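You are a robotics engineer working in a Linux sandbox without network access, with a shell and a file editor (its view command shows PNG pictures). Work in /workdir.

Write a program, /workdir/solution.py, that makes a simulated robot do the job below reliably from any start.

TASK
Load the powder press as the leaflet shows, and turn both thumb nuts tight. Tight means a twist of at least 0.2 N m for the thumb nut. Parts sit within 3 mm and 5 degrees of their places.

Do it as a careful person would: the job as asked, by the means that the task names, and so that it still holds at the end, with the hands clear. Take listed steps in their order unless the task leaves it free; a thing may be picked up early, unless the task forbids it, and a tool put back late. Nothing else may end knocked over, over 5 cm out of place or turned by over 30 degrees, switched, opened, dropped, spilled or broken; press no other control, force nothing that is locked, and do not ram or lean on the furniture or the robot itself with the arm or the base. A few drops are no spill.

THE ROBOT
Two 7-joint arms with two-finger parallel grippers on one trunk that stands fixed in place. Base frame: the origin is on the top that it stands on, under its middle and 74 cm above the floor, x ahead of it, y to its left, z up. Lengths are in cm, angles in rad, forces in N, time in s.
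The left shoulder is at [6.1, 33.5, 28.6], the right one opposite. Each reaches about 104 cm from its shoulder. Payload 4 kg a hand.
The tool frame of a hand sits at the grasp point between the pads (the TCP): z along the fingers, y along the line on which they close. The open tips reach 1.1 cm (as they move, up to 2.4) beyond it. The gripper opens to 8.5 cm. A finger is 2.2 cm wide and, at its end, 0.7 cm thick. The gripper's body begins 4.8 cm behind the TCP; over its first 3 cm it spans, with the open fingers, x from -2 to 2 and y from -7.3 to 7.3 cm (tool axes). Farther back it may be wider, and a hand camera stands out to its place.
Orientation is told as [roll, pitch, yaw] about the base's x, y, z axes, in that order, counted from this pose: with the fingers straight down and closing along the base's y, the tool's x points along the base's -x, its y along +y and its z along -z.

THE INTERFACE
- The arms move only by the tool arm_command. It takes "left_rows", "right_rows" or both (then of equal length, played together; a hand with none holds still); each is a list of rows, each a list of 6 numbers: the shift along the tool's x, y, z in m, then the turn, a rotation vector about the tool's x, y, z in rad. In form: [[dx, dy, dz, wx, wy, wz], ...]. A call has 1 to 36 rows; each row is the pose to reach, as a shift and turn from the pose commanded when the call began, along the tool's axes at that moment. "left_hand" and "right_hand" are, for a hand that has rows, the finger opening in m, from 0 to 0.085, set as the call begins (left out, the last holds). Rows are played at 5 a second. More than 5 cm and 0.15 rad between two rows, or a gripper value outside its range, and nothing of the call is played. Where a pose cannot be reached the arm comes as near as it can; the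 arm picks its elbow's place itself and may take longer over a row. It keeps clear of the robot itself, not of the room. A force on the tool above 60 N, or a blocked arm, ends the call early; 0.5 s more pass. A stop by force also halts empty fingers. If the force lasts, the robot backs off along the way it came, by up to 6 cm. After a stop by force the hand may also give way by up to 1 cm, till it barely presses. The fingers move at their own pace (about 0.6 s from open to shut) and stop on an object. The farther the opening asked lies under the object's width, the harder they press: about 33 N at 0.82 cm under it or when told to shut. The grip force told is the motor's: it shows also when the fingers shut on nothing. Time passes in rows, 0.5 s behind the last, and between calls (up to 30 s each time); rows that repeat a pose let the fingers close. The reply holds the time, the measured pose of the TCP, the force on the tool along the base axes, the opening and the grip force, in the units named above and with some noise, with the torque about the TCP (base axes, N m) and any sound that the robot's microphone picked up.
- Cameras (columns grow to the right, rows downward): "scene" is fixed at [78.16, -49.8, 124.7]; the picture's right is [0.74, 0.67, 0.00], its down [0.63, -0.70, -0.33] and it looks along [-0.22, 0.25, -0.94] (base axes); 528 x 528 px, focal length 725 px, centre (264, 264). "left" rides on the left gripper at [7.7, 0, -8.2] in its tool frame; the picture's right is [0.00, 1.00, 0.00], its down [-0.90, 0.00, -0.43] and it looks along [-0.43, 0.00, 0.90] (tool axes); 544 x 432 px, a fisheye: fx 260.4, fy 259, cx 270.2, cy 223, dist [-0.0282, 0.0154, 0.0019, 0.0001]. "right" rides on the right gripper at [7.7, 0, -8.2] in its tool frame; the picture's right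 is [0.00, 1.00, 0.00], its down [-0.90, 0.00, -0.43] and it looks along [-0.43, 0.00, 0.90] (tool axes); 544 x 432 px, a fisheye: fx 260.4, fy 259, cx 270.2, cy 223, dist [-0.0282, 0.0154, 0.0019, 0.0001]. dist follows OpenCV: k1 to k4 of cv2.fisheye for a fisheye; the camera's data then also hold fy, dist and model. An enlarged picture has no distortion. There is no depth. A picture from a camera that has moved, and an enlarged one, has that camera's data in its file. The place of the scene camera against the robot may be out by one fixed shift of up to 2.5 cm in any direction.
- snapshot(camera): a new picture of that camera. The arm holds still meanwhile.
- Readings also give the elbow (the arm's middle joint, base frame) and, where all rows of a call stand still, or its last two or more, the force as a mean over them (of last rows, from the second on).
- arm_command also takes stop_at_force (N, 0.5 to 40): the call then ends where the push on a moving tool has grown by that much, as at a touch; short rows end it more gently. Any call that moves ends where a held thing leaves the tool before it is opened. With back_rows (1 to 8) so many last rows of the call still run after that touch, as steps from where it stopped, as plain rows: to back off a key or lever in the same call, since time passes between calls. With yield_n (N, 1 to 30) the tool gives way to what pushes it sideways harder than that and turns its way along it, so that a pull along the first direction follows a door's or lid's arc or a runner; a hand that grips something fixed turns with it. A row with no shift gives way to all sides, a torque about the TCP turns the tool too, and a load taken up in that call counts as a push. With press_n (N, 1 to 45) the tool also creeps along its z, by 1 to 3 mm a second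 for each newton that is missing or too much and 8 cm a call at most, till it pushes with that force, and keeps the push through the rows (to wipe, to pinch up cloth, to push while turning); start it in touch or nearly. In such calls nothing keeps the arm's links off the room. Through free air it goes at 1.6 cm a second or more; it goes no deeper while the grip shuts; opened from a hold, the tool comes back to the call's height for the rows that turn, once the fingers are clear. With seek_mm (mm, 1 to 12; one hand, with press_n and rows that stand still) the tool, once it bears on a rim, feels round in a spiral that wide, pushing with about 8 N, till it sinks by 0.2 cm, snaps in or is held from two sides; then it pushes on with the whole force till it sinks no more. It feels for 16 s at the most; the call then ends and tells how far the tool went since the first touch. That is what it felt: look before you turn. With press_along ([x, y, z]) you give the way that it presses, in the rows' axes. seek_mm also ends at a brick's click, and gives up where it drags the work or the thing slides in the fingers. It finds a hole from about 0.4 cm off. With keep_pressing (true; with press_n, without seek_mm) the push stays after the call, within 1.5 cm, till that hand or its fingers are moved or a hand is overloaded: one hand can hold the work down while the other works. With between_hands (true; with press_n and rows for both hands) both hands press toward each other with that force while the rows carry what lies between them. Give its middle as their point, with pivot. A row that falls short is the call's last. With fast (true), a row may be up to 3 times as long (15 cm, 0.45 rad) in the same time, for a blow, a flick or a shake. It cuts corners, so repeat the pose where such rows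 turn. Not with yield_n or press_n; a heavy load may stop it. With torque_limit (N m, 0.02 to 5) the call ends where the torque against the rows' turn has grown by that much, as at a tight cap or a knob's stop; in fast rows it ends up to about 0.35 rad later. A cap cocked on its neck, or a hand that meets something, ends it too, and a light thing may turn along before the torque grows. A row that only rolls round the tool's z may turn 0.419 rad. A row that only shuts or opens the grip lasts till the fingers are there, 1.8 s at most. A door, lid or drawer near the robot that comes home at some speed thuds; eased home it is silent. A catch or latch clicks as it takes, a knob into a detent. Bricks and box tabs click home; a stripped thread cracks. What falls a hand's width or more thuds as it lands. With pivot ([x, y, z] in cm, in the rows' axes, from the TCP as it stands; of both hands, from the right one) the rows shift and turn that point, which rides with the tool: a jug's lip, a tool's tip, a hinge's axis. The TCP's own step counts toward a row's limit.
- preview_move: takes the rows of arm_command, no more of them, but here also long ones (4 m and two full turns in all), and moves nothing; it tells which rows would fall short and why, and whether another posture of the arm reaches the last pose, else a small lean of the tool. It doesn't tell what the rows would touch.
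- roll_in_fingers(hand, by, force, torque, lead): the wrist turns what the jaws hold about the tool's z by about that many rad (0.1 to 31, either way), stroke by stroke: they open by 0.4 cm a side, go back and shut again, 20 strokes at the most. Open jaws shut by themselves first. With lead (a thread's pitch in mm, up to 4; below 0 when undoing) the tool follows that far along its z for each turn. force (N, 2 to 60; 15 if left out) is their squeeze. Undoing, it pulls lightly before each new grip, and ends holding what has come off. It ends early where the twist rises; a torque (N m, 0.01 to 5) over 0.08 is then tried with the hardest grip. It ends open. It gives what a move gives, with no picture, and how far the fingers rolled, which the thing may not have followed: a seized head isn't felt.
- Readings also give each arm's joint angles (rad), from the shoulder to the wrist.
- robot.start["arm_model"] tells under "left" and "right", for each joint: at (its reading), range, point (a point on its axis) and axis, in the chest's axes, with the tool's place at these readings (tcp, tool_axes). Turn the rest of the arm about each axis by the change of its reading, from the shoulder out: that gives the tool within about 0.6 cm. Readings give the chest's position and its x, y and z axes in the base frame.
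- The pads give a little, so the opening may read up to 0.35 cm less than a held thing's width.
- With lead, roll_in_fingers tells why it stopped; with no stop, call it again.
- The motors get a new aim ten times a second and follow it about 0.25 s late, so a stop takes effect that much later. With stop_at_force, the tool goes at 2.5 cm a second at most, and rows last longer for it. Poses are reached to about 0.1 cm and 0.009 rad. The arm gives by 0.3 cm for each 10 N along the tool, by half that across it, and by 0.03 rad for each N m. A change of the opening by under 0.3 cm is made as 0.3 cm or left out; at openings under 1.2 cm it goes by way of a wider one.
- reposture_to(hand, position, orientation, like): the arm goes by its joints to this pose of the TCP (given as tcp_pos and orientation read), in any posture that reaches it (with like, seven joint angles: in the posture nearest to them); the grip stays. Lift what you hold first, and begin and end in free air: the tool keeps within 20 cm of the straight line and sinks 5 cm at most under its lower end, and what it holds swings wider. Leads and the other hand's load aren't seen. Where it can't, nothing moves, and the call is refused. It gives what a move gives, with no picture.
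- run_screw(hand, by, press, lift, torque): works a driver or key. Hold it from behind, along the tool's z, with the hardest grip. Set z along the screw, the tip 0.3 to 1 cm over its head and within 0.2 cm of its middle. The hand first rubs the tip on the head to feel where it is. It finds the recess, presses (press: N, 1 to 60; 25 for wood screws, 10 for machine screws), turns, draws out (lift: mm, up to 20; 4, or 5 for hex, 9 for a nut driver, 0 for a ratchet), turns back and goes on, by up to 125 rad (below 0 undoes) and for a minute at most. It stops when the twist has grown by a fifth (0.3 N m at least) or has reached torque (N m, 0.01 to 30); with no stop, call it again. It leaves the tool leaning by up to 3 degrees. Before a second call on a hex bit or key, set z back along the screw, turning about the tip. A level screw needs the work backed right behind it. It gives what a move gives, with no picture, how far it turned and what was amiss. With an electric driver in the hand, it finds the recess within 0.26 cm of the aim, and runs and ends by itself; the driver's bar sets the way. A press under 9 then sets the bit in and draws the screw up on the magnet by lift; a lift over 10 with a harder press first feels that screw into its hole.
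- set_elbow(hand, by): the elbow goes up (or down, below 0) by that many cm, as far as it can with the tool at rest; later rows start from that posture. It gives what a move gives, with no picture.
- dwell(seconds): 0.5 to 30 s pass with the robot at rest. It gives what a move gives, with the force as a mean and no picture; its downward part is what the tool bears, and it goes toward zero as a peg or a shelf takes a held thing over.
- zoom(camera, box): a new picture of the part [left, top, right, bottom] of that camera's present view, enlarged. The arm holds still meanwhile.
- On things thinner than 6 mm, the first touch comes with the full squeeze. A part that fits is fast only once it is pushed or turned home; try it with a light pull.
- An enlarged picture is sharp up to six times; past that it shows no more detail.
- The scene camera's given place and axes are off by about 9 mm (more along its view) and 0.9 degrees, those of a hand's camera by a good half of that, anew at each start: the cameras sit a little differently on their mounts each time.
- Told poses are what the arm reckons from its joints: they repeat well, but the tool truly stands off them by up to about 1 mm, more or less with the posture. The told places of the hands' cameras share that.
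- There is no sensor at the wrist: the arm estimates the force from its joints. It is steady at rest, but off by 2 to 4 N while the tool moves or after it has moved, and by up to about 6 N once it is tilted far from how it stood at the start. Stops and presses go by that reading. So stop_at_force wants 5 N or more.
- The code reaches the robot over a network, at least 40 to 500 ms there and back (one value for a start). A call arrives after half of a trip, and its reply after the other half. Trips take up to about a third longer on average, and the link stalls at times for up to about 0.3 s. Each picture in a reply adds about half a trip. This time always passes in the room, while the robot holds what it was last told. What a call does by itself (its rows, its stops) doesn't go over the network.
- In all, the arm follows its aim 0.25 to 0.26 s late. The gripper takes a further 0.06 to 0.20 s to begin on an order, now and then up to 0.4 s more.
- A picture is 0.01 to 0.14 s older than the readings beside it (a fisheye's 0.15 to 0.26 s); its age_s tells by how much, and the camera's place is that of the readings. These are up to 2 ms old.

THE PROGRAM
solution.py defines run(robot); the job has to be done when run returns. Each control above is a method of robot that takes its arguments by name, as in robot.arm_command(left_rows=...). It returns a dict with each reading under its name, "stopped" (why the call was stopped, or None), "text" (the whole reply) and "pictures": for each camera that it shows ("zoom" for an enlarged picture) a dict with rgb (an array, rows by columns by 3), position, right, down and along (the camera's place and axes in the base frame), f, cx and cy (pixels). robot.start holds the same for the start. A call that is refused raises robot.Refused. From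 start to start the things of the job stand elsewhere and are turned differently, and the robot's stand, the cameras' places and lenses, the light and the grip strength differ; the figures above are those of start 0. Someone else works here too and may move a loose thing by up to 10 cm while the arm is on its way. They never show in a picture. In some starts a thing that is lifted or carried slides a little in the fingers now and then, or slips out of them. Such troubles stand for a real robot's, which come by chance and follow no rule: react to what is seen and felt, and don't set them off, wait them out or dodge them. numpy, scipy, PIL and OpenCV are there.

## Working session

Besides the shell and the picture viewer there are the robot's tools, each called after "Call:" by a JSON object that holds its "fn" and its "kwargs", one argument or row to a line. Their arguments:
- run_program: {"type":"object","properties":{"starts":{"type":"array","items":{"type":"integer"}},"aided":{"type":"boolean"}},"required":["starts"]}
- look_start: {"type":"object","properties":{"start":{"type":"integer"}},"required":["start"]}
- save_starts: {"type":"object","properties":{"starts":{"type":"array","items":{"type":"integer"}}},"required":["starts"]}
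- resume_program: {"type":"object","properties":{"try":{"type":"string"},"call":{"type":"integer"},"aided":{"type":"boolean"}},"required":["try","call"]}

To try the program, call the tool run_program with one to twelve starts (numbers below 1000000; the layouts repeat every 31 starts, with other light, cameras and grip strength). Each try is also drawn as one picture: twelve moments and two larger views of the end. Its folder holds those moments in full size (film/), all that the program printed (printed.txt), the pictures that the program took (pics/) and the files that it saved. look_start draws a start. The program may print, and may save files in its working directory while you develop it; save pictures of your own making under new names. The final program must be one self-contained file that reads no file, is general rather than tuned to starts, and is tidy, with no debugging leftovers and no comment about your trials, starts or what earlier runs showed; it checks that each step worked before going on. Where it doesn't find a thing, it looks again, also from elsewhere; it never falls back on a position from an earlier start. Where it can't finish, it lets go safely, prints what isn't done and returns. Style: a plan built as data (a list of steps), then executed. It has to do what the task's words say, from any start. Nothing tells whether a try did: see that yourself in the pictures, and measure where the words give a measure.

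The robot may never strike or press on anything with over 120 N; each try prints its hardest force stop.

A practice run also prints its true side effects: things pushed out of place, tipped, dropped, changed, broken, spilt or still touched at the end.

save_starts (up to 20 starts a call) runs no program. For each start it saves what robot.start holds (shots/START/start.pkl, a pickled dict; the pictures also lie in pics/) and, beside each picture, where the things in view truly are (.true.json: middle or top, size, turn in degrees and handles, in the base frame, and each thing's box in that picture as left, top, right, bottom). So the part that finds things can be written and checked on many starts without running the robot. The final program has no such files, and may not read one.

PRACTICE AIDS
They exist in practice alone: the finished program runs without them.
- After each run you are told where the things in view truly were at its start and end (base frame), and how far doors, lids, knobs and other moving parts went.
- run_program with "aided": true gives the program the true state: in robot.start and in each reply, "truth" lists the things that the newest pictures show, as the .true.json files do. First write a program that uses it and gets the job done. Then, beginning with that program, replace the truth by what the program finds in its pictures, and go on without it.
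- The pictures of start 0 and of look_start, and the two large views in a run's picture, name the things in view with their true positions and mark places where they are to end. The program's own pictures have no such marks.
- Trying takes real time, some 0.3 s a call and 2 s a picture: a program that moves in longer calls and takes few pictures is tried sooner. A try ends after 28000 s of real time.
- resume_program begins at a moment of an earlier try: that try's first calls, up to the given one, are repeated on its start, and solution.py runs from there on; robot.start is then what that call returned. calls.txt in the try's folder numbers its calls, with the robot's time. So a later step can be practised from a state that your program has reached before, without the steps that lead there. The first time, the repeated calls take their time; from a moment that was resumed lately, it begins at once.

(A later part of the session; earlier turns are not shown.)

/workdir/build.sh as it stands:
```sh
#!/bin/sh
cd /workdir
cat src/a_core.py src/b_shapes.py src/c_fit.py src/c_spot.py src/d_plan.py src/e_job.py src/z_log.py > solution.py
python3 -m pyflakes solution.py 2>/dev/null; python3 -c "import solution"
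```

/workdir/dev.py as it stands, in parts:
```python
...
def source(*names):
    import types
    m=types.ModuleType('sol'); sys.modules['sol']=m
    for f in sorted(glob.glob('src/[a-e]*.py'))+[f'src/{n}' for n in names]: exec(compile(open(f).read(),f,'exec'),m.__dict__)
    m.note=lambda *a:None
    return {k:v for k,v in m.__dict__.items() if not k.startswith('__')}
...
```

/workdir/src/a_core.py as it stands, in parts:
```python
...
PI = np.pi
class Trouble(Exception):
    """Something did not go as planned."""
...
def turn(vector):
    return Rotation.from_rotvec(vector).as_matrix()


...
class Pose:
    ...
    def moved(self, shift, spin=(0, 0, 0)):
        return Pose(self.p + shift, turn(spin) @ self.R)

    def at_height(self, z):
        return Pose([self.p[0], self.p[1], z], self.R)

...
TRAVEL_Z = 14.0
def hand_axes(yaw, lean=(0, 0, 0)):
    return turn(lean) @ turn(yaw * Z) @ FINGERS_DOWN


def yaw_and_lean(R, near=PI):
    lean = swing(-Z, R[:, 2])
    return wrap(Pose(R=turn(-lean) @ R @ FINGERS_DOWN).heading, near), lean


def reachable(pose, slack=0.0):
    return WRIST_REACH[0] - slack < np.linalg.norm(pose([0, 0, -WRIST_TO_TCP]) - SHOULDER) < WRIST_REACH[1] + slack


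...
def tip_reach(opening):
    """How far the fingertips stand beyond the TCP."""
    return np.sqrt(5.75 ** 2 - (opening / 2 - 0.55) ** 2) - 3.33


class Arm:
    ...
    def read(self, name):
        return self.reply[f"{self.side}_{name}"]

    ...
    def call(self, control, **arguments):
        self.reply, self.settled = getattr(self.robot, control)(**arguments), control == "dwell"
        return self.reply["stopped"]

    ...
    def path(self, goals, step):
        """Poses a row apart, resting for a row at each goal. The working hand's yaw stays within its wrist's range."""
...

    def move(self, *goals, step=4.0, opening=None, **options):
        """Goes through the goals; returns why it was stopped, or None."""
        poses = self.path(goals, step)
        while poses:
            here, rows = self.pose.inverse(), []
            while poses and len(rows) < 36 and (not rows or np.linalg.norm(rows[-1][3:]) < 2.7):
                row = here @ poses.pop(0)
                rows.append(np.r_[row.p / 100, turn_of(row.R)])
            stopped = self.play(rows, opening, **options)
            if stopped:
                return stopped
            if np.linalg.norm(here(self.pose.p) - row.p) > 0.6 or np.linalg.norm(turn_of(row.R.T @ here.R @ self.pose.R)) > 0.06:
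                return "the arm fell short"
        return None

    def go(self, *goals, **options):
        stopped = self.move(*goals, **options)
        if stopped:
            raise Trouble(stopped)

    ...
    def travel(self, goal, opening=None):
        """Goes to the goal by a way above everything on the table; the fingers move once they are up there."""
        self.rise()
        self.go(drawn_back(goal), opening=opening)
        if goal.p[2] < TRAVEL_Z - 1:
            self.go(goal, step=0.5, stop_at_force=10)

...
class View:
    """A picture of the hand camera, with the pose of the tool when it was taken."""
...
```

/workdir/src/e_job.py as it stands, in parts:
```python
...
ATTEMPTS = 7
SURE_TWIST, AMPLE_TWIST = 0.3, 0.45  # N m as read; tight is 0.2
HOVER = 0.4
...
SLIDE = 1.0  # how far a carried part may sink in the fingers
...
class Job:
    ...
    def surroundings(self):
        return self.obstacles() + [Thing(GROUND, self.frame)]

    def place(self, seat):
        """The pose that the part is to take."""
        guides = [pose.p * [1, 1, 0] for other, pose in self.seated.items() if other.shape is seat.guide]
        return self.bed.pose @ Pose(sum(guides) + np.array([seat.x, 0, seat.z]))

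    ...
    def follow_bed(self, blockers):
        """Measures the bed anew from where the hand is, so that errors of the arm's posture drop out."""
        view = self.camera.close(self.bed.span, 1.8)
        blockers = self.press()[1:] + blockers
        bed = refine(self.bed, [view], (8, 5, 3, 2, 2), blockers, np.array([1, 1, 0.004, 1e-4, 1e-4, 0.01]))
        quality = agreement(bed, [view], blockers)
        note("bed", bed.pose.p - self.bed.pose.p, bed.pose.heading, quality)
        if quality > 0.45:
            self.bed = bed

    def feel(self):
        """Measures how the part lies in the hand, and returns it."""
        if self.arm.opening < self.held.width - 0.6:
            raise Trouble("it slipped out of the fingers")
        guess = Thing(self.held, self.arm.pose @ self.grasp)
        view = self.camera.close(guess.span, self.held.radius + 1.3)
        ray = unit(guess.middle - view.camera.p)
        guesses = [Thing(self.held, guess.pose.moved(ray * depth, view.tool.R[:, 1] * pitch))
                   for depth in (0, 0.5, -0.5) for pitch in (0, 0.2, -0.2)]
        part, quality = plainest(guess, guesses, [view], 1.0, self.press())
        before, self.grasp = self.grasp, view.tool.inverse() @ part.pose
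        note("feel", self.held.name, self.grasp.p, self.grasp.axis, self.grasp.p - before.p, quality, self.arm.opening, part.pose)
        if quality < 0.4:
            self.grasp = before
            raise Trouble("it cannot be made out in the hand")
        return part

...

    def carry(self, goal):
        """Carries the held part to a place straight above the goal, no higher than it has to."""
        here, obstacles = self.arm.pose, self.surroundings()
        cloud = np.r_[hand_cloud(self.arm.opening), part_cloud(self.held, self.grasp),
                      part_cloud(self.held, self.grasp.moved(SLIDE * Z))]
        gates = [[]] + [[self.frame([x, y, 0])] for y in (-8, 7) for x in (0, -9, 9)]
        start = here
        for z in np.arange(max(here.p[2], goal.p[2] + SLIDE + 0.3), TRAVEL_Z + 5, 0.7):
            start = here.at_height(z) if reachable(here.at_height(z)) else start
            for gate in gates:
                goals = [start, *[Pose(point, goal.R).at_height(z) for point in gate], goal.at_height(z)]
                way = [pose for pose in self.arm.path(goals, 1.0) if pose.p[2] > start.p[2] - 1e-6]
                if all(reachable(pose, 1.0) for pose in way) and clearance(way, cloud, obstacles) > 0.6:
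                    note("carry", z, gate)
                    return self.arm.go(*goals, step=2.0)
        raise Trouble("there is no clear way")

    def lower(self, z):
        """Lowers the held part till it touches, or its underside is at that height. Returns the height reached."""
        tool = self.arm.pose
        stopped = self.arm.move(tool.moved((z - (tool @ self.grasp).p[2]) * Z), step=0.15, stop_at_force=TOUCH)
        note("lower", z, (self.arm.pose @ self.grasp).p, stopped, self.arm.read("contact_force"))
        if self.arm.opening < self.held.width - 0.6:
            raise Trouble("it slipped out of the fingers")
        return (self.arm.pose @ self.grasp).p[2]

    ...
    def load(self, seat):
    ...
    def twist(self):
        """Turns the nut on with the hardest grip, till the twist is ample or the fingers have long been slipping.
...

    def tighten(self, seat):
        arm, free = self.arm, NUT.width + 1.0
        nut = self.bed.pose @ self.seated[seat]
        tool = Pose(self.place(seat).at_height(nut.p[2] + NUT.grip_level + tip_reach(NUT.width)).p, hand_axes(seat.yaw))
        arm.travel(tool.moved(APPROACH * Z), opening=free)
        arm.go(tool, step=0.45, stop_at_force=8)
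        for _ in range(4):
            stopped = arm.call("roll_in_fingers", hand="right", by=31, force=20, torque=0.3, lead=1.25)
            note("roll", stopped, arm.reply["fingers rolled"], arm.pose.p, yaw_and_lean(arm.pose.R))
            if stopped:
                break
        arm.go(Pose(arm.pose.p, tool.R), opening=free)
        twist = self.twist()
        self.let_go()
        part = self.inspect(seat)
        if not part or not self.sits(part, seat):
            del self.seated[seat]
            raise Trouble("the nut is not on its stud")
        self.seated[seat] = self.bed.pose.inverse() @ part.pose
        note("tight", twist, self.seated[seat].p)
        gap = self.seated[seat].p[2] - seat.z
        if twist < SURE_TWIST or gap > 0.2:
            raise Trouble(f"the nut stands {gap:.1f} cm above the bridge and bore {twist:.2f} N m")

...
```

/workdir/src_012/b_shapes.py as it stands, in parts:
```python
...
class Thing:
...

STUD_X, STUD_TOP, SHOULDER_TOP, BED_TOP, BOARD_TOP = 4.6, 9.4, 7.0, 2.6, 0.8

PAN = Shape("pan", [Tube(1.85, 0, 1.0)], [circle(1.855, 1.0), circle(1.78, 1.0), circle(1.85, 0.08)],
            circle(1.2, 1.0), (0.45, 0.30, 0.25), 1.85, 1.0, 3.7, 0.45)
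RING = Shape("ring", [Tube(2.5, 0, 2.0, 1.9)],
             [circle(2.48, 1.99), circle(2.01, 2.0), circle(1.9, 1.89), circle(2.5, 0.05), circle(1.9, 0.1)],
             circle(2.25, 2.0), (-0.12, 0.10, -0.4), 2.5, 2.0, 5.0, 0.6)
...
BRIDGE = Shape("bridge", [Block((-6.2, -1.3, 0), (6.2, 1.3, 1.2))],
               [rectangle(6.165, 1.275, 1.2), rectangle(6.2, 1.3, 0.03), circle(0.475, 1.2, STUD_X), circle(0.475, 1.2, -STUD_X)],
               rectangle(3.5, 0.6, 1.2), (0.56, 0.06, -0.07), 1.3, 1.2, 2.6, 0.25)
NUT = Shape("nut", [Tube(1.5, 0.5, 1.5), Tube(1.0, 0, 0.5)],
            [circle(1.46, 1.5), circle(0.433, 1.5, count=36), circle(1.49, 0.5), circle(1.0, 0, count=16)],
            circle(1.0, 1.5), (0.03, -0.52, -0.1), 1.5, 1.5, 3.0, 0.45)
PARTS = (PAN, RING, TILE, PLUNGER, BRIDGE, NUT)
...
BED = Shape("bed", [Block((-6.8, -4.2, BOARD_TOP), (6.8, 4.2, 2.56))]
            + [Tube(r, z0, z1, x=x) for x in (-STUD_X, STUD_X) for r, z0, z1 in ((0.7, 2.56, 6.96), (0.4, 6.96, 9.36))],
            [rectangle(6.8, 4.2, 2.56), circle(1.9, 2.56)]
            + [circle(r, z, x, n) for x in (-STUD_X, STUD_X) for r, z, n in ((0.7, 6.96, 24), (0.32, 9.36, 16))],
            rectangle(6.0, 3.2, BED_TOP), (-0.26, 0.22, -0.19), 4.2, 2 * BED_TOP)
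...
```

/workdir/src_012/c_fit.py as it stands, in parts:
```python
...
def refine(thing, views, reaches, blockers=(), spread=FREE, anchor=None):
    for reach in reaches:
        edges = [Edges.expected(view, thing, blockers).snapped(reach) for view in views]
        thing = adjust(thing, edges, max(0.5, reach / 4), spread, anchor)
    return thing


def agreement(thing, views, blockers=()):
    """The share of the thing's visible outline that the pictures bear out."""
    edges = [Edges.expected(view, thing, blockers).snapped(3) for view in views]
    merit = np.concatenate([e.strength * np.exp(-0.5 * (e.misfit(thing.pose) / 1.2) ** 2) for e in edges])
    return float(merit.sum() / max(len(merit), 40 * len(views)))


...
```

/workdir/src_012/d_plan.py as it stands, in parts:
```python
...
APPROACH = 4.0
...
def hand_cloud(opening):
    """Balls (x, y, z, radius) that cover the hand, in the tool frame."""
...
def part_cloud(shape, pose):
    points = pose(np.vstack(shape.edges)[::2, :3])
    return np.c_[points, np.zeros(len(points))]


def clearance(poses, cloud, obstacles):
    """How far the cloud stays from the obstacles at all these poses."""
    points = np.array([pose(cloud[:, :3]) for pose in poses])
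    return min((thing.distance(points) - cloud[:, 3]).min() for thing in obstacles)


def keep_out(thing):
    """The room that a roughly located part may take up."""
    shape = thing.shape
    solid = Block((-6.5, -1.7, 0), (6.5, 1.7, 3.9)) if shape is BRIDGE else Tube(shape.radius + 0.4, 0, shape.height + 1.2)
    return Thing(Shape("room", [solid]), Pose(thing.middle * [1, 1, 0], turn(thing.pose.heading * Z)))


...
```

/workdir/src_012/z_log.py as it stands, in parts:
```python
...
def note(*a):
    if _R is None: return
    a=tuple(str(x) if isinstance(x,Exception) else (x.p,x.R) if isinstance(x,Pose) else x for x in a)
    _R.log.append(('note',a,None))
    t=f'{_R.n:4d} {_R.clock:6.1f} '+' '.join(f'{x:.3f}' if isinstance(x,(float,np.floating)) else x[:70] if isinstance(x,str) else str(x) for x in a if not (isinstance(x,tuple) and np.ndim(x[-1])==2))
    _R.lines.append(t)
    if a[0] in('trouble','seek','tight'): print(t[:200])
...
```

View /workdir/pics/m1.png

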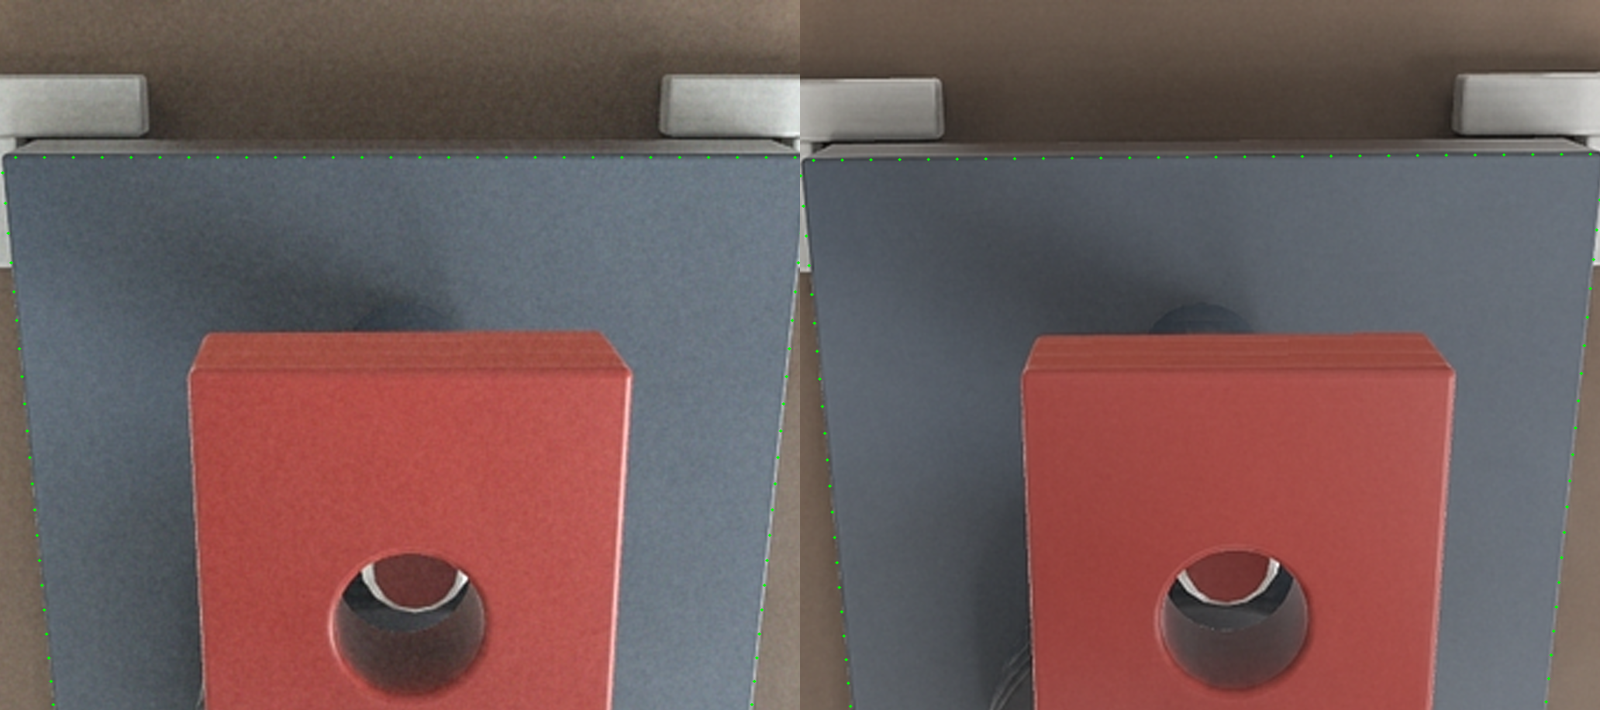

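```bash
cd /workdir && cp -r src src_013 && cat > ed.py <<'E'
def sub(f,a,b):
    f='src/'+f; s=open(f).read(); assert s.count(a)==1,(f,a,s.count(a)); open(f,'w').write(s.replace(a,b))
def between(f,a,b,new):
    f='src/'+f; s=open(f).read(); i=s.index(a); j=s.index(b,i); open(f,'w').write(s[:i]+new+s[j:])
E
python3 - <<'E'
from ed import *
sub('a_core.py','''    def move(self, *goals, step=4.0, opening=None, **options):
        """Goes through the goals; returns why it was stopped, or None."""
        poses = self.path(goals, step)
        while poses:''','''    def move(self, *goals, step=4.0, **options):
        """Goes through the goals; returns why it was stopped, or None."""
        return self.follow(self.path(goals, step), **options)

    def follow(self, poses, opening=None, **options):
        while poses:''')
between('e_job.py','    def carry(self, goal):','    def lower(self, z):','''    def carry(self, goal):
        """Carries the held part to a place straight above the goal, no higher than it has to."""
        here, obstacles = self.arm.pose, self.surroundings()
        cloud = np.r_[hand_cloud(self.arm.opening), part_cloud(self.held, self.grasp),
                      part_cloud(self.held, self.grasp.moved(SLIDE * Z))]
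        gates = [[]] + [[Pose(self.frame([x, y, 0]), goal.R)] for y in (-8, 7) for x in (0, -9, 9)]
        ways = [raised([here, *self.arm.path([pose.at_height(here.p[2]) for pose in (*gate, goal)], 1.0)],
                       goal.p[2] + SLIDE + 0.3, cloud, obstacles) for gate in gates]
        if not any(ways):
            raise Trouble("there is no clear way")
        way = min(filter(None, ways), key=lambda way: way[-1].p[2] + 0.05 * len(way))
        note("carry", ways.index(way), np.array([pose.p[2] for pose in way[::4]]))
        stopped = self.arm.follow(self.arm.path(way[:1], 2.0) + way[1:] + way[-1:])
        if stopped:
            raise Trouble(stopped)

''')
sub('d_plan.py','''def keep_out(thing):''','''def raised(way, last, cloud, obstacles):
    """The level way, climbing ahead of whatever the cloud would meet and ending at the last height or above.
    None where there is no such way."""
    def free(pose):
        return reachable(pose, 1.0) and clearance([pose], cloud, obstacles) > 0.6

    heights, z = [], way[0].p[2]
    for pose in way:
        while not free(pose.at_height(z)):
            z += 0.5
            if z > TRAVEL_Z + 6:
                return None
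        heights.append(z)
    heights[-1] = max(z, last)
    way = [pose.at_height(max(z - 1.5 * max(ahead - 3, 0) for ahead, z in enumerate(heights[k:]))) for k, pose in enumerate(way)]
    return way if all(map(free, way)) else None


def keep_out(thing):''')
between('e_job.py','        bed = refine(self.bed, [view], (8, 5','    def feel(self):','''        for reaches, enough in (((3, 2, 2), 0.75), ((8, 5, 3, 2, 2), 0.45)):
            bed = refine(self.bed, [view], reaches, blockers, np.array([1, 1, 0.004, 1e-4, 1e-4, 0.01]))
            note("bed", bed.pose.p - self.bed.pose.p, bed.pose.heading, agreement(bed, [view], blockers), reaches)
            if agreement(bed, [view], blockers) > enough:
                self.bed = bed
                return

''')
between('e_job.py','    def tighten(self, seat):','        twist = self.twist()','''    def tighten(self, seat):
        def at_wheel(z, R):
            return Pose(self.place(seat).p, R).at_height(z + NUT.grip_level + tip_reach(NUT.width))

        arm, free = self.arm, NUT.width + 1.0
        z, R = self.seated[seat].p[2], hand_axes(seat.yaw)
        arm.travel(at_wheel(z + APPROACH, R), opening=free)
        arm.go(at_wheel(z, R), step=0.45, stop_at_force=8)
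        for _ in range(4):
            stopped = arm.call("roll_in_fingers", hand="right", by=31, force=20, torque=0.25, lead=10 * LEAD)
            note("roll", stopped, arm.reply["fingers rolled"], arm.pose.p, yaw_and_lean(arm.pose.R))
            z = max(z - arm.reply["fingers rolled"] * LEAD / (2 * PI), seat.z)
            if stopped:
                break
            arm.go(at_wheel(z, R))
        arm.go(at_wheel(z, R), opening=free)
''')
sub('e_job.py','SURE_TWIST, AMPLE_TWIST = 0.3, 0.45','SURE_TWIST, AMPLE_TWIST = 0.25, 0.45')
sub('b_shapes.py','STUD_X, STUD_TOP, SHOULDER_TOP, BED_TOP, BOARD_TOP = 4.6, 9.4, 7.0, 2.6, 0.8\n','STUD_X, STUD_TOP, SHOULDER_TOP, BED_TOP, BOARD_TOP = 4.6, 9.4, 7.0, 2.6, 0.8\nLEAD = 0.125  # of the studs\' thread\n')
E
./build.sh; cat > t15.py <<'E'
# replays the bed fits and carries of logged runs with the present code
from dev import *
S_=source(); globals().update(S_)
SH={s.name:s for s in PARTS}
for r in sorted(glob.glob('runs/013_*')):
    L=load(r); cal=[a for n,a,o in L if n=='note' and a[0]=='calibrated'][0]; err=Pose(cal[3],turn(cal[4])); bed=Thing(BED,Pose(cal[1],turn(cal[2])))
    w=8.5;held=None;out=[]
    for n,a,o in L:
        if o and 'right_grip_width' in o: w=o['right_grip_width']
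        if n=='zoom': pic=o['pictures']['zoom']
        if n=='note' and a[0]=='feel': held=Thing(BRIDGE,Pose(*a[-1])) if a[1]=='bridge' else None
        if n=='note' and a[0]=='lower': held=None
        if n=='note' and a[0]=='bed' and held:
            v=View(pic,w,err); bl=[held,Thing(RING,bed.pose@Pose([0,0,2.6]))]
            b=refine(bed,[v],(3,2,2),bl,np.array([1, 1, 0.004, 1e-4, 1e-4, 0.01])); out.append(f'{(b.pose.p-bed.pose.p)[:2]} {agreement(b,[v],bl):.2f}')
    print(r,*out)
E
python3 t15.py
```

```text
runs/013_start5 [-0.026 -0.016] 0.87 [-0.008 -0.017] 0.87 [-0.016  0.016] 0.85
runs/013_start66 [-0.014  0.034] 0.86 [-0.006  0.017] 0.85 [-0.021  0.039] 0.86
runs/013_start71 [-0.029  0.003] 0.88 [-0.034  0.001] 0.86
runs/013_start73 [0.008 0.016] 0.84 [0.008 0.027] 0.82
runs/013_start76 [-0.021 -0.026] 0.82 [-0.017  0.022] 0.80
runs/013_start77 [ 0.04  -0.004] 0.94 [0.008 0.002] 0.94
runs/013_start81 [-0.026  0.035] 0.86 [0.009 0.023] 0.81
runs/013_start82 [0.047 0.009] 0.91 [ 0.031 -0.007] 0.92
runs/013_start88 [ 0.005 -0.001] 0.84 [-0.012  0.004] 0.86
runs/013_start90 [-0.04   0.003] 0.86 [-0.017 -0.017] 0.87
runs/013_start91 [0.006 0.026] 0.77 [-0.001  0.001] 0.80
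runs/013_start92 [-0.025  0.008] 0.84 [-0.016 -0.014] 0.84
```

```bash
cd /workdir && python3 - <<'E'
from ed import *
sub('e_job.py','for pose in (*gate, goal)], 1.0)],','for pose in (*gate, goal)], 1.5)],')
sub('d_plan.py','z - 1.5 * max(ahead - 3, 0)','z - 2.0 * max(ahead - 2, 0)')
sub('e_job.py','way[-1].p[2] + 0.05 * len(way)','way[-1].p[2] + 0.08 * len(way)')
sub('e_job.py','way[::4]','way[::2]')
E
./build.sh; python3 -c "import ast;ast.parse(open('solution.py').read())"
```

```text
(no output)
```

Call:
{"fn": "run_program", "kwargs": {
  "starts": [94,96,100,101,105,106,109,110,111,114,116,117],
  "aided": true
}}

```text
start 94: the program ran to its end; ended at 960 s after 462 calls; force stops 0; side effects: none; picture: runs/016_start94/film.png
truly, at the start (base frame, cm): blush powder pan middle [39.5, -24.6, 1.3], turned 36.0 degrees; guide ring middle [35.6, -16.8, 1.8], turned 102.0 degrees; pressing tile middle [32.1, -28.7, 1.4], turned 128.0 degrees; plunger middle [65.8, -19.6, 2.0], turned -49.0 degrees; press bridge middle [48.2, -25.4, 2.3], turned -151.0 degrees; thumb nut middle [51.6, -33.2, 1.1], turned -27.0 degrees; thumb nut middle [75.8, -16.4, 1.6], turned 132.0 degrees; press leaflet middle [54.1, 12.0, 13.3], turned 9.0 degrees; press bed middle [50.5, -14.2, 5.1], turned 0.0 degrees; brown work board middle [50.5, -18.2, 0.9], turned 0.0 degrees
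truly, at the end (base frame, cm): blush powder pan middle [50.5, -14.3, 2.8], turned 8.0 degrees; guide ring middle [50.6, -14.2, 3.6], turned 74.0 degrees; pressing tile middle [50.6, -14.2, 3.9], turned 98.0 degrees; plunger middle [50.6, -14.2, 5.7], turned -78.0 degrees; press bridge middle [50.6, -14.3, 7.6], turned 179.0 degrees; thumb nut middle [55.1, -14.3, 8.9], turned -72.0 degrees; thumb nut middle [45.9, -14.2, 8.9], turned 85.0 degrees; brown work board middle [50.5, -18.2, 0.9], turned 0.0 degrees; press bed middle [50.5, -14.2, 5.1], turned 0.0 degrees; press leaflet middle [54.1, 12.0, 13.3], turned 9.0 degrees
 336  625.0 tight 0.316 [-4.594 -0.064  8.2  ]
 461  955.9 tight 0.264 [ 4.603 -0.066  8.2  ]
The press is loaded and both nuts are tight.

start 96: the program ran to its end; ended at 976 s after 504 calls; force stops 0; side effects: none; picture: runs/016_start96/film.png
truly, at the start (base frame, cm): blush powder pan middle [37.0, -10.7, 1.3], turned 0.0 degrees; guide ring middle [36.0, -17.5, 1.8], turned 38.0 degrees; pressing tile middle [27.5, -12.3, 1.4], turned -112.0 degrees; plunger middle [47.1, -34.7, 1.2], turned -136.0 degrees; press bridge middle [38.4, -25.6, 1.4], turned -7.0 degrees; thumb nut middle [67.0, -8.8, 1.6], turned -59.0 degrees; thumb nut middle [77.7, -16.3, 1.6], turned 115.0 degrees; press leaflet middle [53.8, 9.4, 13.3], turned -3.0 degrees; press bed middle [50.5, -14.2, 5.1], turned 0.0 degrees; brown work board middle [50.5, -18.2, 0.9], turned 0.0 degrees
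truly, at the end (base frame, cm): blush powder pan middle [50.6, -14.2, 2.8], turned -67.0 degrees; guide ring middle [50.5, -14.2, 3.6], turned 9.0 degrees; pressing tile middle [50.5, -14.1, 3.9], turned -140.0 degrees; plunger middle [50.5, -14.1, 5.7], turned -165.0 degrees; press bridge middle [50.5, -14.2, 7.6], turned -1.0 degrees; thumb nut middle [45.9, -14.2, 8.9], turned -100.0 degrees; thumb nut middle [55.1, -14.3, 8.9], turned 80.0 degrees; brown work board middle [50.5, -18.2, 0.9], turned 0.0 degrees; press bed middle [50.5, -14.2, 5.1], turned -1.0 degrees; press leaflet middle [53.8, 9.4, 13.3], turned -3.0 degrees
 224  301.4 trouble put the bridge over the studs stopped in row 4 (right hand): the held thing left the tool; the comma
 373  650.5 tight 0.413 [-4.604 -0.039  8.2  ]
 397  683.9 trouble put the second nut on its stud stopped in row 4 (right hand): the held thing left the tool; the comma
 503  971.7 tight 0.446 [ 4.608 -0.057  8.2  ]
The press is loaded and both nuts are tight.

start 100: the program ran to its end; ended at 883 s after 432 calls; force stops 0; side effects: none; picture: runs/016_start100/film.png
truly, at the start (base frame, cm): blush powder pan middle [31.6, -16.6, 1.3], turned 1.0 degrees; guide ring middle [32.3, -25.5, 1.8], turned 97.0 degrees; pressing tile middle [26.2, -10.0, 1.4], turned -5.0 degrees; plunger middle [55.9, -26.9, 2.0], turned -125.0 degrees; press bridge middle [42.3, -24.7, 2.4], turned -148.0 degrees; thumb nut middle [62.5, -29.0, 1.6], turned 171.0 degrees; thumb nut middle [67.6, -15.4, 1.6], turned 58.0 degrees; press leaflet middle [49.0, 9.2, 13.3], turned 0.0 degrees; press bed middle [45.5, -14.2, 5.1], turned 0.0 degrees; brown work board middle [45.5, -18.2, 0.9], turned 0.0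 degrees
truly, at the end (base frame, cm): blush powder pan middle [45.5, -14.3, 2.8], turned -28.0 degrees; guide ring middle [45.6, -14.3, 3.6], turned 69.0 degrees; pressing tile middle [45.7, -14.2, 3.9], turned -36.0 degrees; plunger middle [45.5, -14.2, 5.7], turned -154.0 degrees; press bridge middle [45.6, -14.3, 7.6], turned 179.0 degrees; thumb nut middle [40.9, -14.2, 8.9], turned 131.0 degrees; thumb nut middle [50.1, -14.3, 8.9], turned 17.0 degrees; brown work board middle [45.5, -18.2, 0.9], turned 0.0 degrees; press bed middle [45.5, -14.2, 5.1], turned -1.0 degrees; press leaflet middle [49.0, 9.2, 13.3], turned 0.0 degrees
 336  604.6 tight 0.347 [-4.62  -0.059  8.2  ]
 431  878.5 tight 0.335 [ 4.583 -0.063  8.2  ]
The press is loaded and both nuts are tight.

start 101: the program ran to its end; ended at 959 s after 430 calls; force stops 0; side effects: none; picture: runs/016_start101/film.png
truly, at the start (base frame, cm): blush powder pan middle [37.0, -10.7, 1.3], turned 0.0 degrees; guide ring middle [37.0, -19.2, 1.8], turned 0.0 degrees; pressing tile middle [40.5, -30.5, 1.4], turned -107.0 degrees; plunger middle [67.5, -14.3, 2.0], turned -19.0 degrees; press bridge middle [54.4, -25.5, 2.4], turned -21.0 degrees; thumb nut middle [64.5, -22.7, 1.6], turned -148.0 degrees; thumb nut middle [76.3, -17.9, 1.6], turned -47.0 degrees; press leaflet middle [46.8, 13.0, 13.3], turned 4.0 degrees; press bed middle [50.5, -14.2, 5.1], turned 0.0 degrees; brown work board middle [50.5, -18.2, 0.9], turned 0.0 degrees
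truly, at the end (base frame, cm): blush powder pan middle [50.5, -14.2, 2.8], turned -29.0 degrees; guide ring middle [50.5, -14.2, 3.6], turned -29.0 degrees; pressing tile middle [50.5, -14.2, 3.9], turned -136.0 degrees; plunger middle [50.5, -14.3, 5.7], turned -48.0 degrees; press bridge middle [50.6, -14.3, 7.6], turned 0.0 degrees; thumb nut middle [45.9, -14.2, 8.9], turned 174.0 degrees; thumb nut middle [55.1, -14.3, 8.9], turned -102.0 degrees; brown work board middle [50.5, -18.2, 0.9], turned 0.0 degrees; press bed middle [50.5, -14.2, 5.1], turned 0.0 degrees; press leaflet middle [46.8, 13.0, 13.3], turned 4.0 degrees
 336  664.4 tight 0.297 [-4.606 -0.068  8.2  ]
 429  954.3 tight 0.364 [ 4.589 -0.068  8.2  ]
The press is loaded and both nuts are tight.

start 105: the program ran to its end; ended at 954 s after 409 calls; force stops 0; side effects: none; picture: runs/016_start105/film.png
truly, at the start (base frame, cm): blush powder pan middle [34.7, -25.5, 1.3], turned 85.0 degrees; guide ring middle [37.0, -19.2, 1.8], turned 0.0 degrees; pressing tile middle [27.6, -25.5, 1.4], turned -19.0 degrees; plunger middle [72.5, -8.0, 2.0], turned -81.0 degrees; press bridge middle [53.2, -23.6, 2.3], turned 10.0 degrees; thumb nut middle [46.3, -6.4, 1.6], turned -39.0 degrees; thumb nut middle [72.6, -18.8, 1.6], turned -142.0 degrees; press leaflet middle [54.9, 12.6, 13.3], turned 0.0 degrees; press bed middle [50.5, -14.2, 5.1], turned 0.0 degrees; brown work board middle [50.5, -18.2, 0.9], turned 0.0 degrees
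truly, at the end (base frame, cm): blush powder pan middle [50.6, -14.2, 2.8], turned 34.0 degrees; guide ring middle [50.6, -14.2, 3.6], turned -29.0 degrees; pressing tile middle [50.5, -14.2, 3.9], turned -67.0 degrees; plunger middle [50.6, -14.2, 5.7], turned -125.0 degrees; press bridge middle [50.6, -14.2, 7.6], turned 0.0 degrees; thumb nut middle [55.1, -14.3, 8.9], turned -23.0 degrees; thumb nut middle [45.9, -14.2, 8.9], turned 176.0 degrees; brown work board middle [50.5, -18.2, 0.9], turned 0.0 degrees; press bed middle [50.5, -14.2, 5.1], turned 0.0 degrees; press leaflet middle [54.9, 12.6, 13.3], turned 0.0 degrees
 315  655.2 tight 0.472 [-4.593  0.048  8.2  ]
 408  948.1 tight 0.372 [4.555 0.011 8.2  ]
The press is loaded and both nuts are tight.

start 106: the program ran to its end; ended at 1038 s after 467 calls; force stops 0; side effects: none; picture: runs/016_start106/film.png
truly, at the start (base frame, cm): blush powder pan middle [39.7, -25.6, 1.3], turned 144.0 degrees; guide ring middle [37.0, -19.2, 1.8], turned 0.0 degrees; pressing tile middle [30.2, -19.3, 1.4], turned -103.0 degrees; plunger middle [77.7, -10.9, 2.0], turned 56.0 degrees; press bridge middle [56.6, -25.3, 2.1], turned 152.0 degrees; thumb nut middle [56.2, -33.1, 1.1], turned 128.0 degrees; thumb nut middle [76.4, -19.0, 1.6], turned 153.0 degrees; press leaflet middle [51.0, 12.2, 13.3], turned -4.0 degrees; brown work board middle [50.5, -18.2, 0.9], turned 0.0 degrees; press bed middle [50.5, -14.2, 5.1], turned 0.0 degrees
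truly, at the end (base frame, cm): blush powder pan middle [50.5, -14.2, 2.8], turned 130.0 degrees; guide ring middle [50.5, -14.2, 3.6], turned -29.0 degrees; pressing tile middle [50.5, -14.2, 3.9], turned -132.0 degrees; plunger middle [50.5, -14.2, 5.7], turned 12.0 degrees; press bridge middle [50.5, -14.2, 7.6], turned 179.0 degrees; thumb nut middle [55.1, -14.3, 8.9], turned 79.0 degrees; thumb nut middle [45.9, -14.2, 8.9], turned 101.0 degrees; brown work board middle [50.5, -18.2, 0.9], turned 0.0 degrees; press bed middle [50.5, -14.2, 5.1], turned 0.0 degrees; press leaflet middle [51.0, 12.2, 13.3], turned -4.0 degrees
 336  672.1 tight 0.446 [-4.619 -0.042  8.2  ]
 466 1034.3 tight 0.476 [ 4.623 -0.038  8.2  ]
The press is loaded and both nuts are tight.

start 109: the program ran to its end; ended at 986 s after 430 calls; force stops 0; side effects: none; picture: runs/016_start109/film.png
truly, at the start (base frame, cm): blush powder pan middle [37.2, -13.8, 1.3], turned 178.0 degrees; guide ring middle [37.8, -24.6, 1.8], turned 136.0 degrees; pressing tile middle [29.5, -24.1, 1.4], turned -108.0 degrees; plunger middle [60.9, -29.3, 2.0], turned 67.0 degrees; press bridge middle [49.0, -23.9, 2.4], turned 16.0 degrees; thumb nut middle [65.4, -10.6, 1.6], turned -20.0 degrees; thumb nut middle [77.7, -19.0, 1.6], turned -148.0 degrees; press leaflet middle [50.3, 11.7, 13.3], turned 4.0 degrees; press bed middle [50.5, -14.2, 5.1], turned 0.0 degrees; brown work board middle [50.5, -18.2, 0.9], turned 0.0 degrees
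truly, at the end (base frame, cm): blush powder pan middle [50.6, -14.2, 2.8], turned 149.0 degrees; guide ring middle [50.6, -14.2, 3.6], turned 103.0 degrees; pressing tile middle [50.6, -14.1, 3.9], turned -157.0 degrees; plunger middle [50.6, -14.1, 5.7], turned 39.0 degrees; press bridge middle [50.5, -14.2, 7.6], turned -1.0 degrees; thumb nut middle [45.9, -14.2, 8.9], turned -60.0 degrees; thumb nut middle [55.1, -14.3, 8.9], turned 155.0 degrees; brown work board middle [50.5, -18.2, 0.9], turned 0.0 degrees; press bed middle [50.5, -14.2, 5.1], turned -1.0 degrees; press leaflet middle [50.3, 11.7, 13.3], turned 4.0 degrees
 336  683.3 tight 0.352 [-4.621 -0.074  8.2  ]
 429  980.4 tight 0.349 [ 4.581 -0.062  8.2  ]
The press is loaded and both nuts are tight.

start 110: the program ran to its end; ended at 938 s after 430 calls; force stops 0; side effects: none; picture: runs/016_start110/film.png
truly, at the start (base frame, cm): blush powder pan middle [36.6, -12.5, 1.3], turned 79.0 degrees; guide ring middle [37.0, -19.2, 1.8], turned 0.0 degrees; pressing tile middle [23.5, -8.4, 1.4], turned -27.0 degrees; plunger middle [61.2, -29.3, 2.0], turned -35.0 degrees; press bridge middle [48.8, -24.6, 2.2], turned 40.0 degrees; thumb nut middle [58.8, -7.1, 1.6], turned 93.0 degrees; thumb nut middle [77.9, -17.1, 1.6], turned 159.0 degrees; press leaflet middle [53.0, 10.4, 13.3], turned -7.0 degrees; press bed middle [50.5, -14.2, 5.1], turned 0.0 degrees; brown work board middle [50.5, -18.2, 0.9], turned 0.0 degrees
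truly, at the end (base frame, cm): blush powder pan middle [50.5, -14.2, 2.8], turned 96.0 degrees; guide ring middle [50.6, -14.3, 3.6], turned -29.0 degrees; pressing tile middle [50.5, -14.3, 3.9], turned -56.0 degrees; plunger middle [50.5, -14.3, 5.7], turned -64.0 degrees; press bridge middle [50.5, -14.2, 7.6], turned -1.0 degrees; thumb nut middle [45.9, -14.2, 8.9], turned 28.0 degrees; thumb nut middle [55.1, -14.3, 8.9], turned 101.0 degrees; brown work board middle [50.5, -18.2, 0.9], turned 0.0 degrees; press bed middle [50.5, -14.2, 5.1], turned 0.0 degrees; press leaflet middle [53.0, 10.4, 13.3], turned -7.0 degrees
 336  647.0 tight 0.404 [-4.585 -0.076  8.2  ]
 429  933.0 tight 0.385 [ 4.606 -0.008  8.2  ]
The press is loaded and both nuts are tight.

start 111: the program ran to its end; ended at 1083 s after 433 calls; force stops 0; side effects: none; picture: runs/016_start111/film.png
truly, at the start (base frame, cm): blush powder pan middle [32.0, -10.7, 1.3], turned 0.0 degrees; guide ring middle [32.5, -21.2, 1.8], turned -147.0 degrees; pressing tile middle [20.8, -14.2, 1.4], turned 172.0 degrees; plunger middle [62.8, -8.3, 2.0], turned 142.0 degrees; press bridge middle [45.5, -25.7, 2.4], turned 0.0 degrees; thumb nut middle [75.6, -23.2, 0.8], turned -54.0 degrees; thumb nut middle [65.1, -18.2, 1.6], turned 9.0 degrees; press leaflet middle [48.3, 12.4, 13.3], turned -3.0 degrees; press bed middle [45.5, -14.2, 5.1], turned 0.0 degrees; brown work board middle [45.5, -18.2, 0.9], turned 0.0 degrees
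truly, at the end (base frame, cm): blush powder pan middle [45.5, -14.2, 2.8], turned -29.0 degrees; guide ring middle [45.6, -14.2, 3.6], turned -175.0 degrees; pressing tile middle [45.6, -14.2, 3.9], turned 91.0 degrees; plunger middle [45.5, -14.2, 5.7], turned 113.0 degrees; press bridge middle [45.5, -14.2, 7.6], turned -1.0 degrees; thumb nut middle [50.1, -14.2, 8.9], turned -105.0 degrees; thumb nut middle [40.9, -14.2, 8.9], turned -46.0 degrees; brown work board middle [45.5, -18.2, 0.9], turned 0.0 degrees; press bed middle [45.5, -14.2, 5.1], turned 0.0 degrees; press leaflet middle [48.3, 12.4, 13.3], turned -3.0 degrees
 268  482.4 trouble put the first nut on its stud stopped in row 11 (right hand): the held thing left the tool; the comm
 354  788.1 tight 0.467 [-4.586 -0.013  8.2  ]
 432 1078.0 tight 0.452 [ 4.629 -0.05   8.2  ]
The press is loaded and both nuts are tight.

start 114: the program ran to its end; ended at 883 s after 430 calls; force stops 0; side effects: none; picture: runs/016_start114/film.png
truly, at the start (base frame, cm): blush powder pan middle [37.3, -12.8, 1.3], turned 162.0 degrees; guide ring middle [37.2, -26.5, 1.8], turned 61.0 degrees; pressing tile middle [24.7, -14.3, 1.4], turned 161.0 degrees; plunger middle [57.7, -33.1, 1.7], turned 174.0 degrees; press bridge middle [50.5, -25.7, 2.4], turned 0.0 degrees; thumb nut middle [65.9, -27.3, 1.6], turned -75.0 degrees; thumb nut middle [69.3, -20.7, 1.6], turned -161.0 degrees; press leaflet middle [53.2, 9.4, 13.3], turned 3.0 degrees; press bed middle [50.5, -14.2, 5.1], turned 0.0 degrees; brown work board middle [50.5, -18.2, 0.9], turned 0.0 degrees
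truly, at the end (base frame, cm): blush powder pan middle [50.5, -14.2, 2.8], turned 132.0 degrees; guide ring middle [50.5, -14.1, 3.6], turned 32.0 degrees; pressing tile middle [50.6, -14.2, 3.9], turned 131.0 degrees; plunger middle [50.5, -14.1, 5.7], turned 144.0 degrees; press bridge middle [50.5, -14.2, 7.6], turned -1.0 degrees; thumb nut middle [45.9, -14.2, 8.9], turned -114.0 degrees; thumb nut middle [55.1, -14.2, 8.9], turned 157.0 degrees; brown work board middle [50.5, -18.2, 0.9], turned 0.0 degrees; press bed middle [50.5, -14.2, 5.1], turned 0.0 degrees; press leaflet middle [53.2, 9.4, 13.3], turned 3.0 degrees
 336  603.6 tight 0.358 [-4.591 -0.071  8.2  ]
 429  879.0 tight 0.393 [ 4.605 -0.051  8.2  ]
The press is loaded and both nuts are tight.

start 116: the program ran to its end; ended at 954 s after 421 calls; force stops 0; side effects: none; picture: runs/016_start116/film.png
truly, at the start (base frame, cm): blush powder pan middle [37.0, -10.7, 1.3], turned 0.0 degrees; guide ring middle [37.1, -24.7, 1.8], turned 81.0 degrees; pressing tile middle [22.8, -15.9, 1.4], turned 28.0 degrees; plunger middle [67.5, -5.6, 2.0], turned 150.0 degrees; press bridge middle [50.5, -25.7, 2.4], turned 0.0 degrees; thumb nut middle [69.0, -11.6, 1.6], turned -47.0 degrees; thumb nut middle [74.9, -18.8, 1.6], turned -122.0 degrees; press leaflet middle [53.3, 12.4, 13.3], turned -6.0 degrees; press bed middle [50.5, -14.2, 5.1], turned 0.0 degrees; brown work board middle [50.5, -18.2, 0.9], turned 0.0 degrees
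truly, at the end (base frame, cm): blush powder pan middle [50.6, -14.2, 2.8], turned -30.0 degrees; guide ring middle [50.6, -14.3, 3.6], turned 51.0 degrees; pressing tile middle [50.7, -14.3, 3.9], turned -55.0 degrees; plunger middle [50.5, -14.1, 5.7], turned 120.0 degrees; press bridge middle [50.5, -14.2, 7.6], turned -1.0 degrees; thumb nut middle [45.9, -14.2, 8.9], turned -92.0 degrees; thumb nut middle [55.1, -14.3, 8.9], turned 177.0 degrees; brown work board middle [50.5, -18.2, 0.9], turned 0.0 degrees; press bed middle [50.5, -14.2, 5.1], turned -1.0 degrees; press leaflet middle [53.3, 12.4, 13.3], turned -6.0 degrees
 331  665.5 tight 0.521 [-4.603 -0.06   8.2  ]
 420  949.5 tight 0.455 [ 4.614 -0.058  8.2  ]
The press is loaded and both nuts are tight.

start 117: the program ran to its end; ended at 1041 s after 457 calls; force stops 0; side effects: none; picture: runs/016_start117/film.png
truly, at the start (base frame, cm): blush powder pan middle [37.0, -10.7, 1.3], turned 0.0 degrees; guide ring middle [37.0, -19.2, 1.8], turned 0.0 degrees; pressing tile middle [21.6, -13.5, 1.1], turned -50.0 degrees; plunger middle [60.6, -5.3, 2.0], turned -75.0 degrees; press bridge middle [46.2, -25.4, 2.3], turned -40.0 degrees; thumb nut middle [71.4, -24.3, 1.6], turned -15.0 degrees; thumb nut middle [75.3, -18.0, 1.6], turned 121.0 degrees; press leaflet middle [46.5, 10.5, 13.3], turned -3.0 degrees; press bed middle [50.5, -14.2, 5.1], turned 0.0 degrees; brown work board middle [50.5, -18.2, 0.9], turned 0.0 degrees
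truly, at the end (base frame, cm): blush powder pan middle [50.6, -14.2, 2.8], turned -29.0 degrees; guide ring middle [50.5, -14.3, 3.6], turned -28.0 degrees; pressing tile middle [50.5, -14.3, 3.9], turned -97.0 degrees; plunger middle [50.5, -14.2, 5.7], turned -105.0 degrees; press bridge middle [50.4, -14.2, 7.6], turned 0.0 degrees; thumb nut middle [45.9, -14.2, 8.9], turned -58.0 degrees; thumb nut middle [55.1, -14.2, 8.9], turned 61.0 degrees; brown work board middle [50.5, -18.2, 0.9], turned 0.0 degrees; press bed middle [50.5, -14.2, 5.1], turned 0.0 degrees; press leaflet middle [46.5, 10.5, 13.3], turned -3.0 degrees
 135  215.9 trouble put the tile into the ring it is no longer where it was
 383  766.3 tight 0.478 [-4.59 -0.06  8.2 ]
 456 1037.8 tight 0.497 [ 4.635 -0.041  8.2  ]
The press is loaded and both nuts are tight.
```

```bash
cd /workdir; ls; ls runs | tail -30; wc -l src/*; cat build.sh
```

```text
base.py
build.sh
cal.pkl
dev.py
e1.py
e2.py
e3.py
e4.py
ed.py
fits.pkl
geo.py
geo2.py
kin.py
mlog.py
mont.py
old_collect.py
pics
pv.py
runs
shots
solution.py
src
src_012
src_013
start0
t1.py
t10.py
t11.py
t12.py
t13.py
t14.py
t15.py
t2.py
t3.py
t4.py
t5.py
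t6.py
t7.py
t8.py
t9.py
tab.py
tw.pkl
x1.py
012_start2
012_start25
012_start5
012_start6
013_start5
013_start66
013_start71
013_start73
013_start76
013_start77
013_start81
013_start82
013_start88
013_start90
013_start91
013_start92
014_start5
015_start5
016_start100
016_start101
016_start105
016_start106
016_start109
016_start110
016_start111
016_start114
016_start116
016_start117
016_start94
016_start96
  315 src/a_core.py
  139 src/b_shapes.py
  168 src/c_fit.py
   88 src/c_spot.py
  142 src/d_plan.py
  406 src/e_job.py
   32 src/z_log.py
 1290 total
#!/bin/sh
cd /workdir
cat src/a_core.py src/b_shapes.py src/c_fit.py src/c_spot.py src/d_plan.py src/e_job.py src/z_log.py > solution.py
python3 -m pyflakes solution.py 2>/dev/null; python3 -c "import solution"
```

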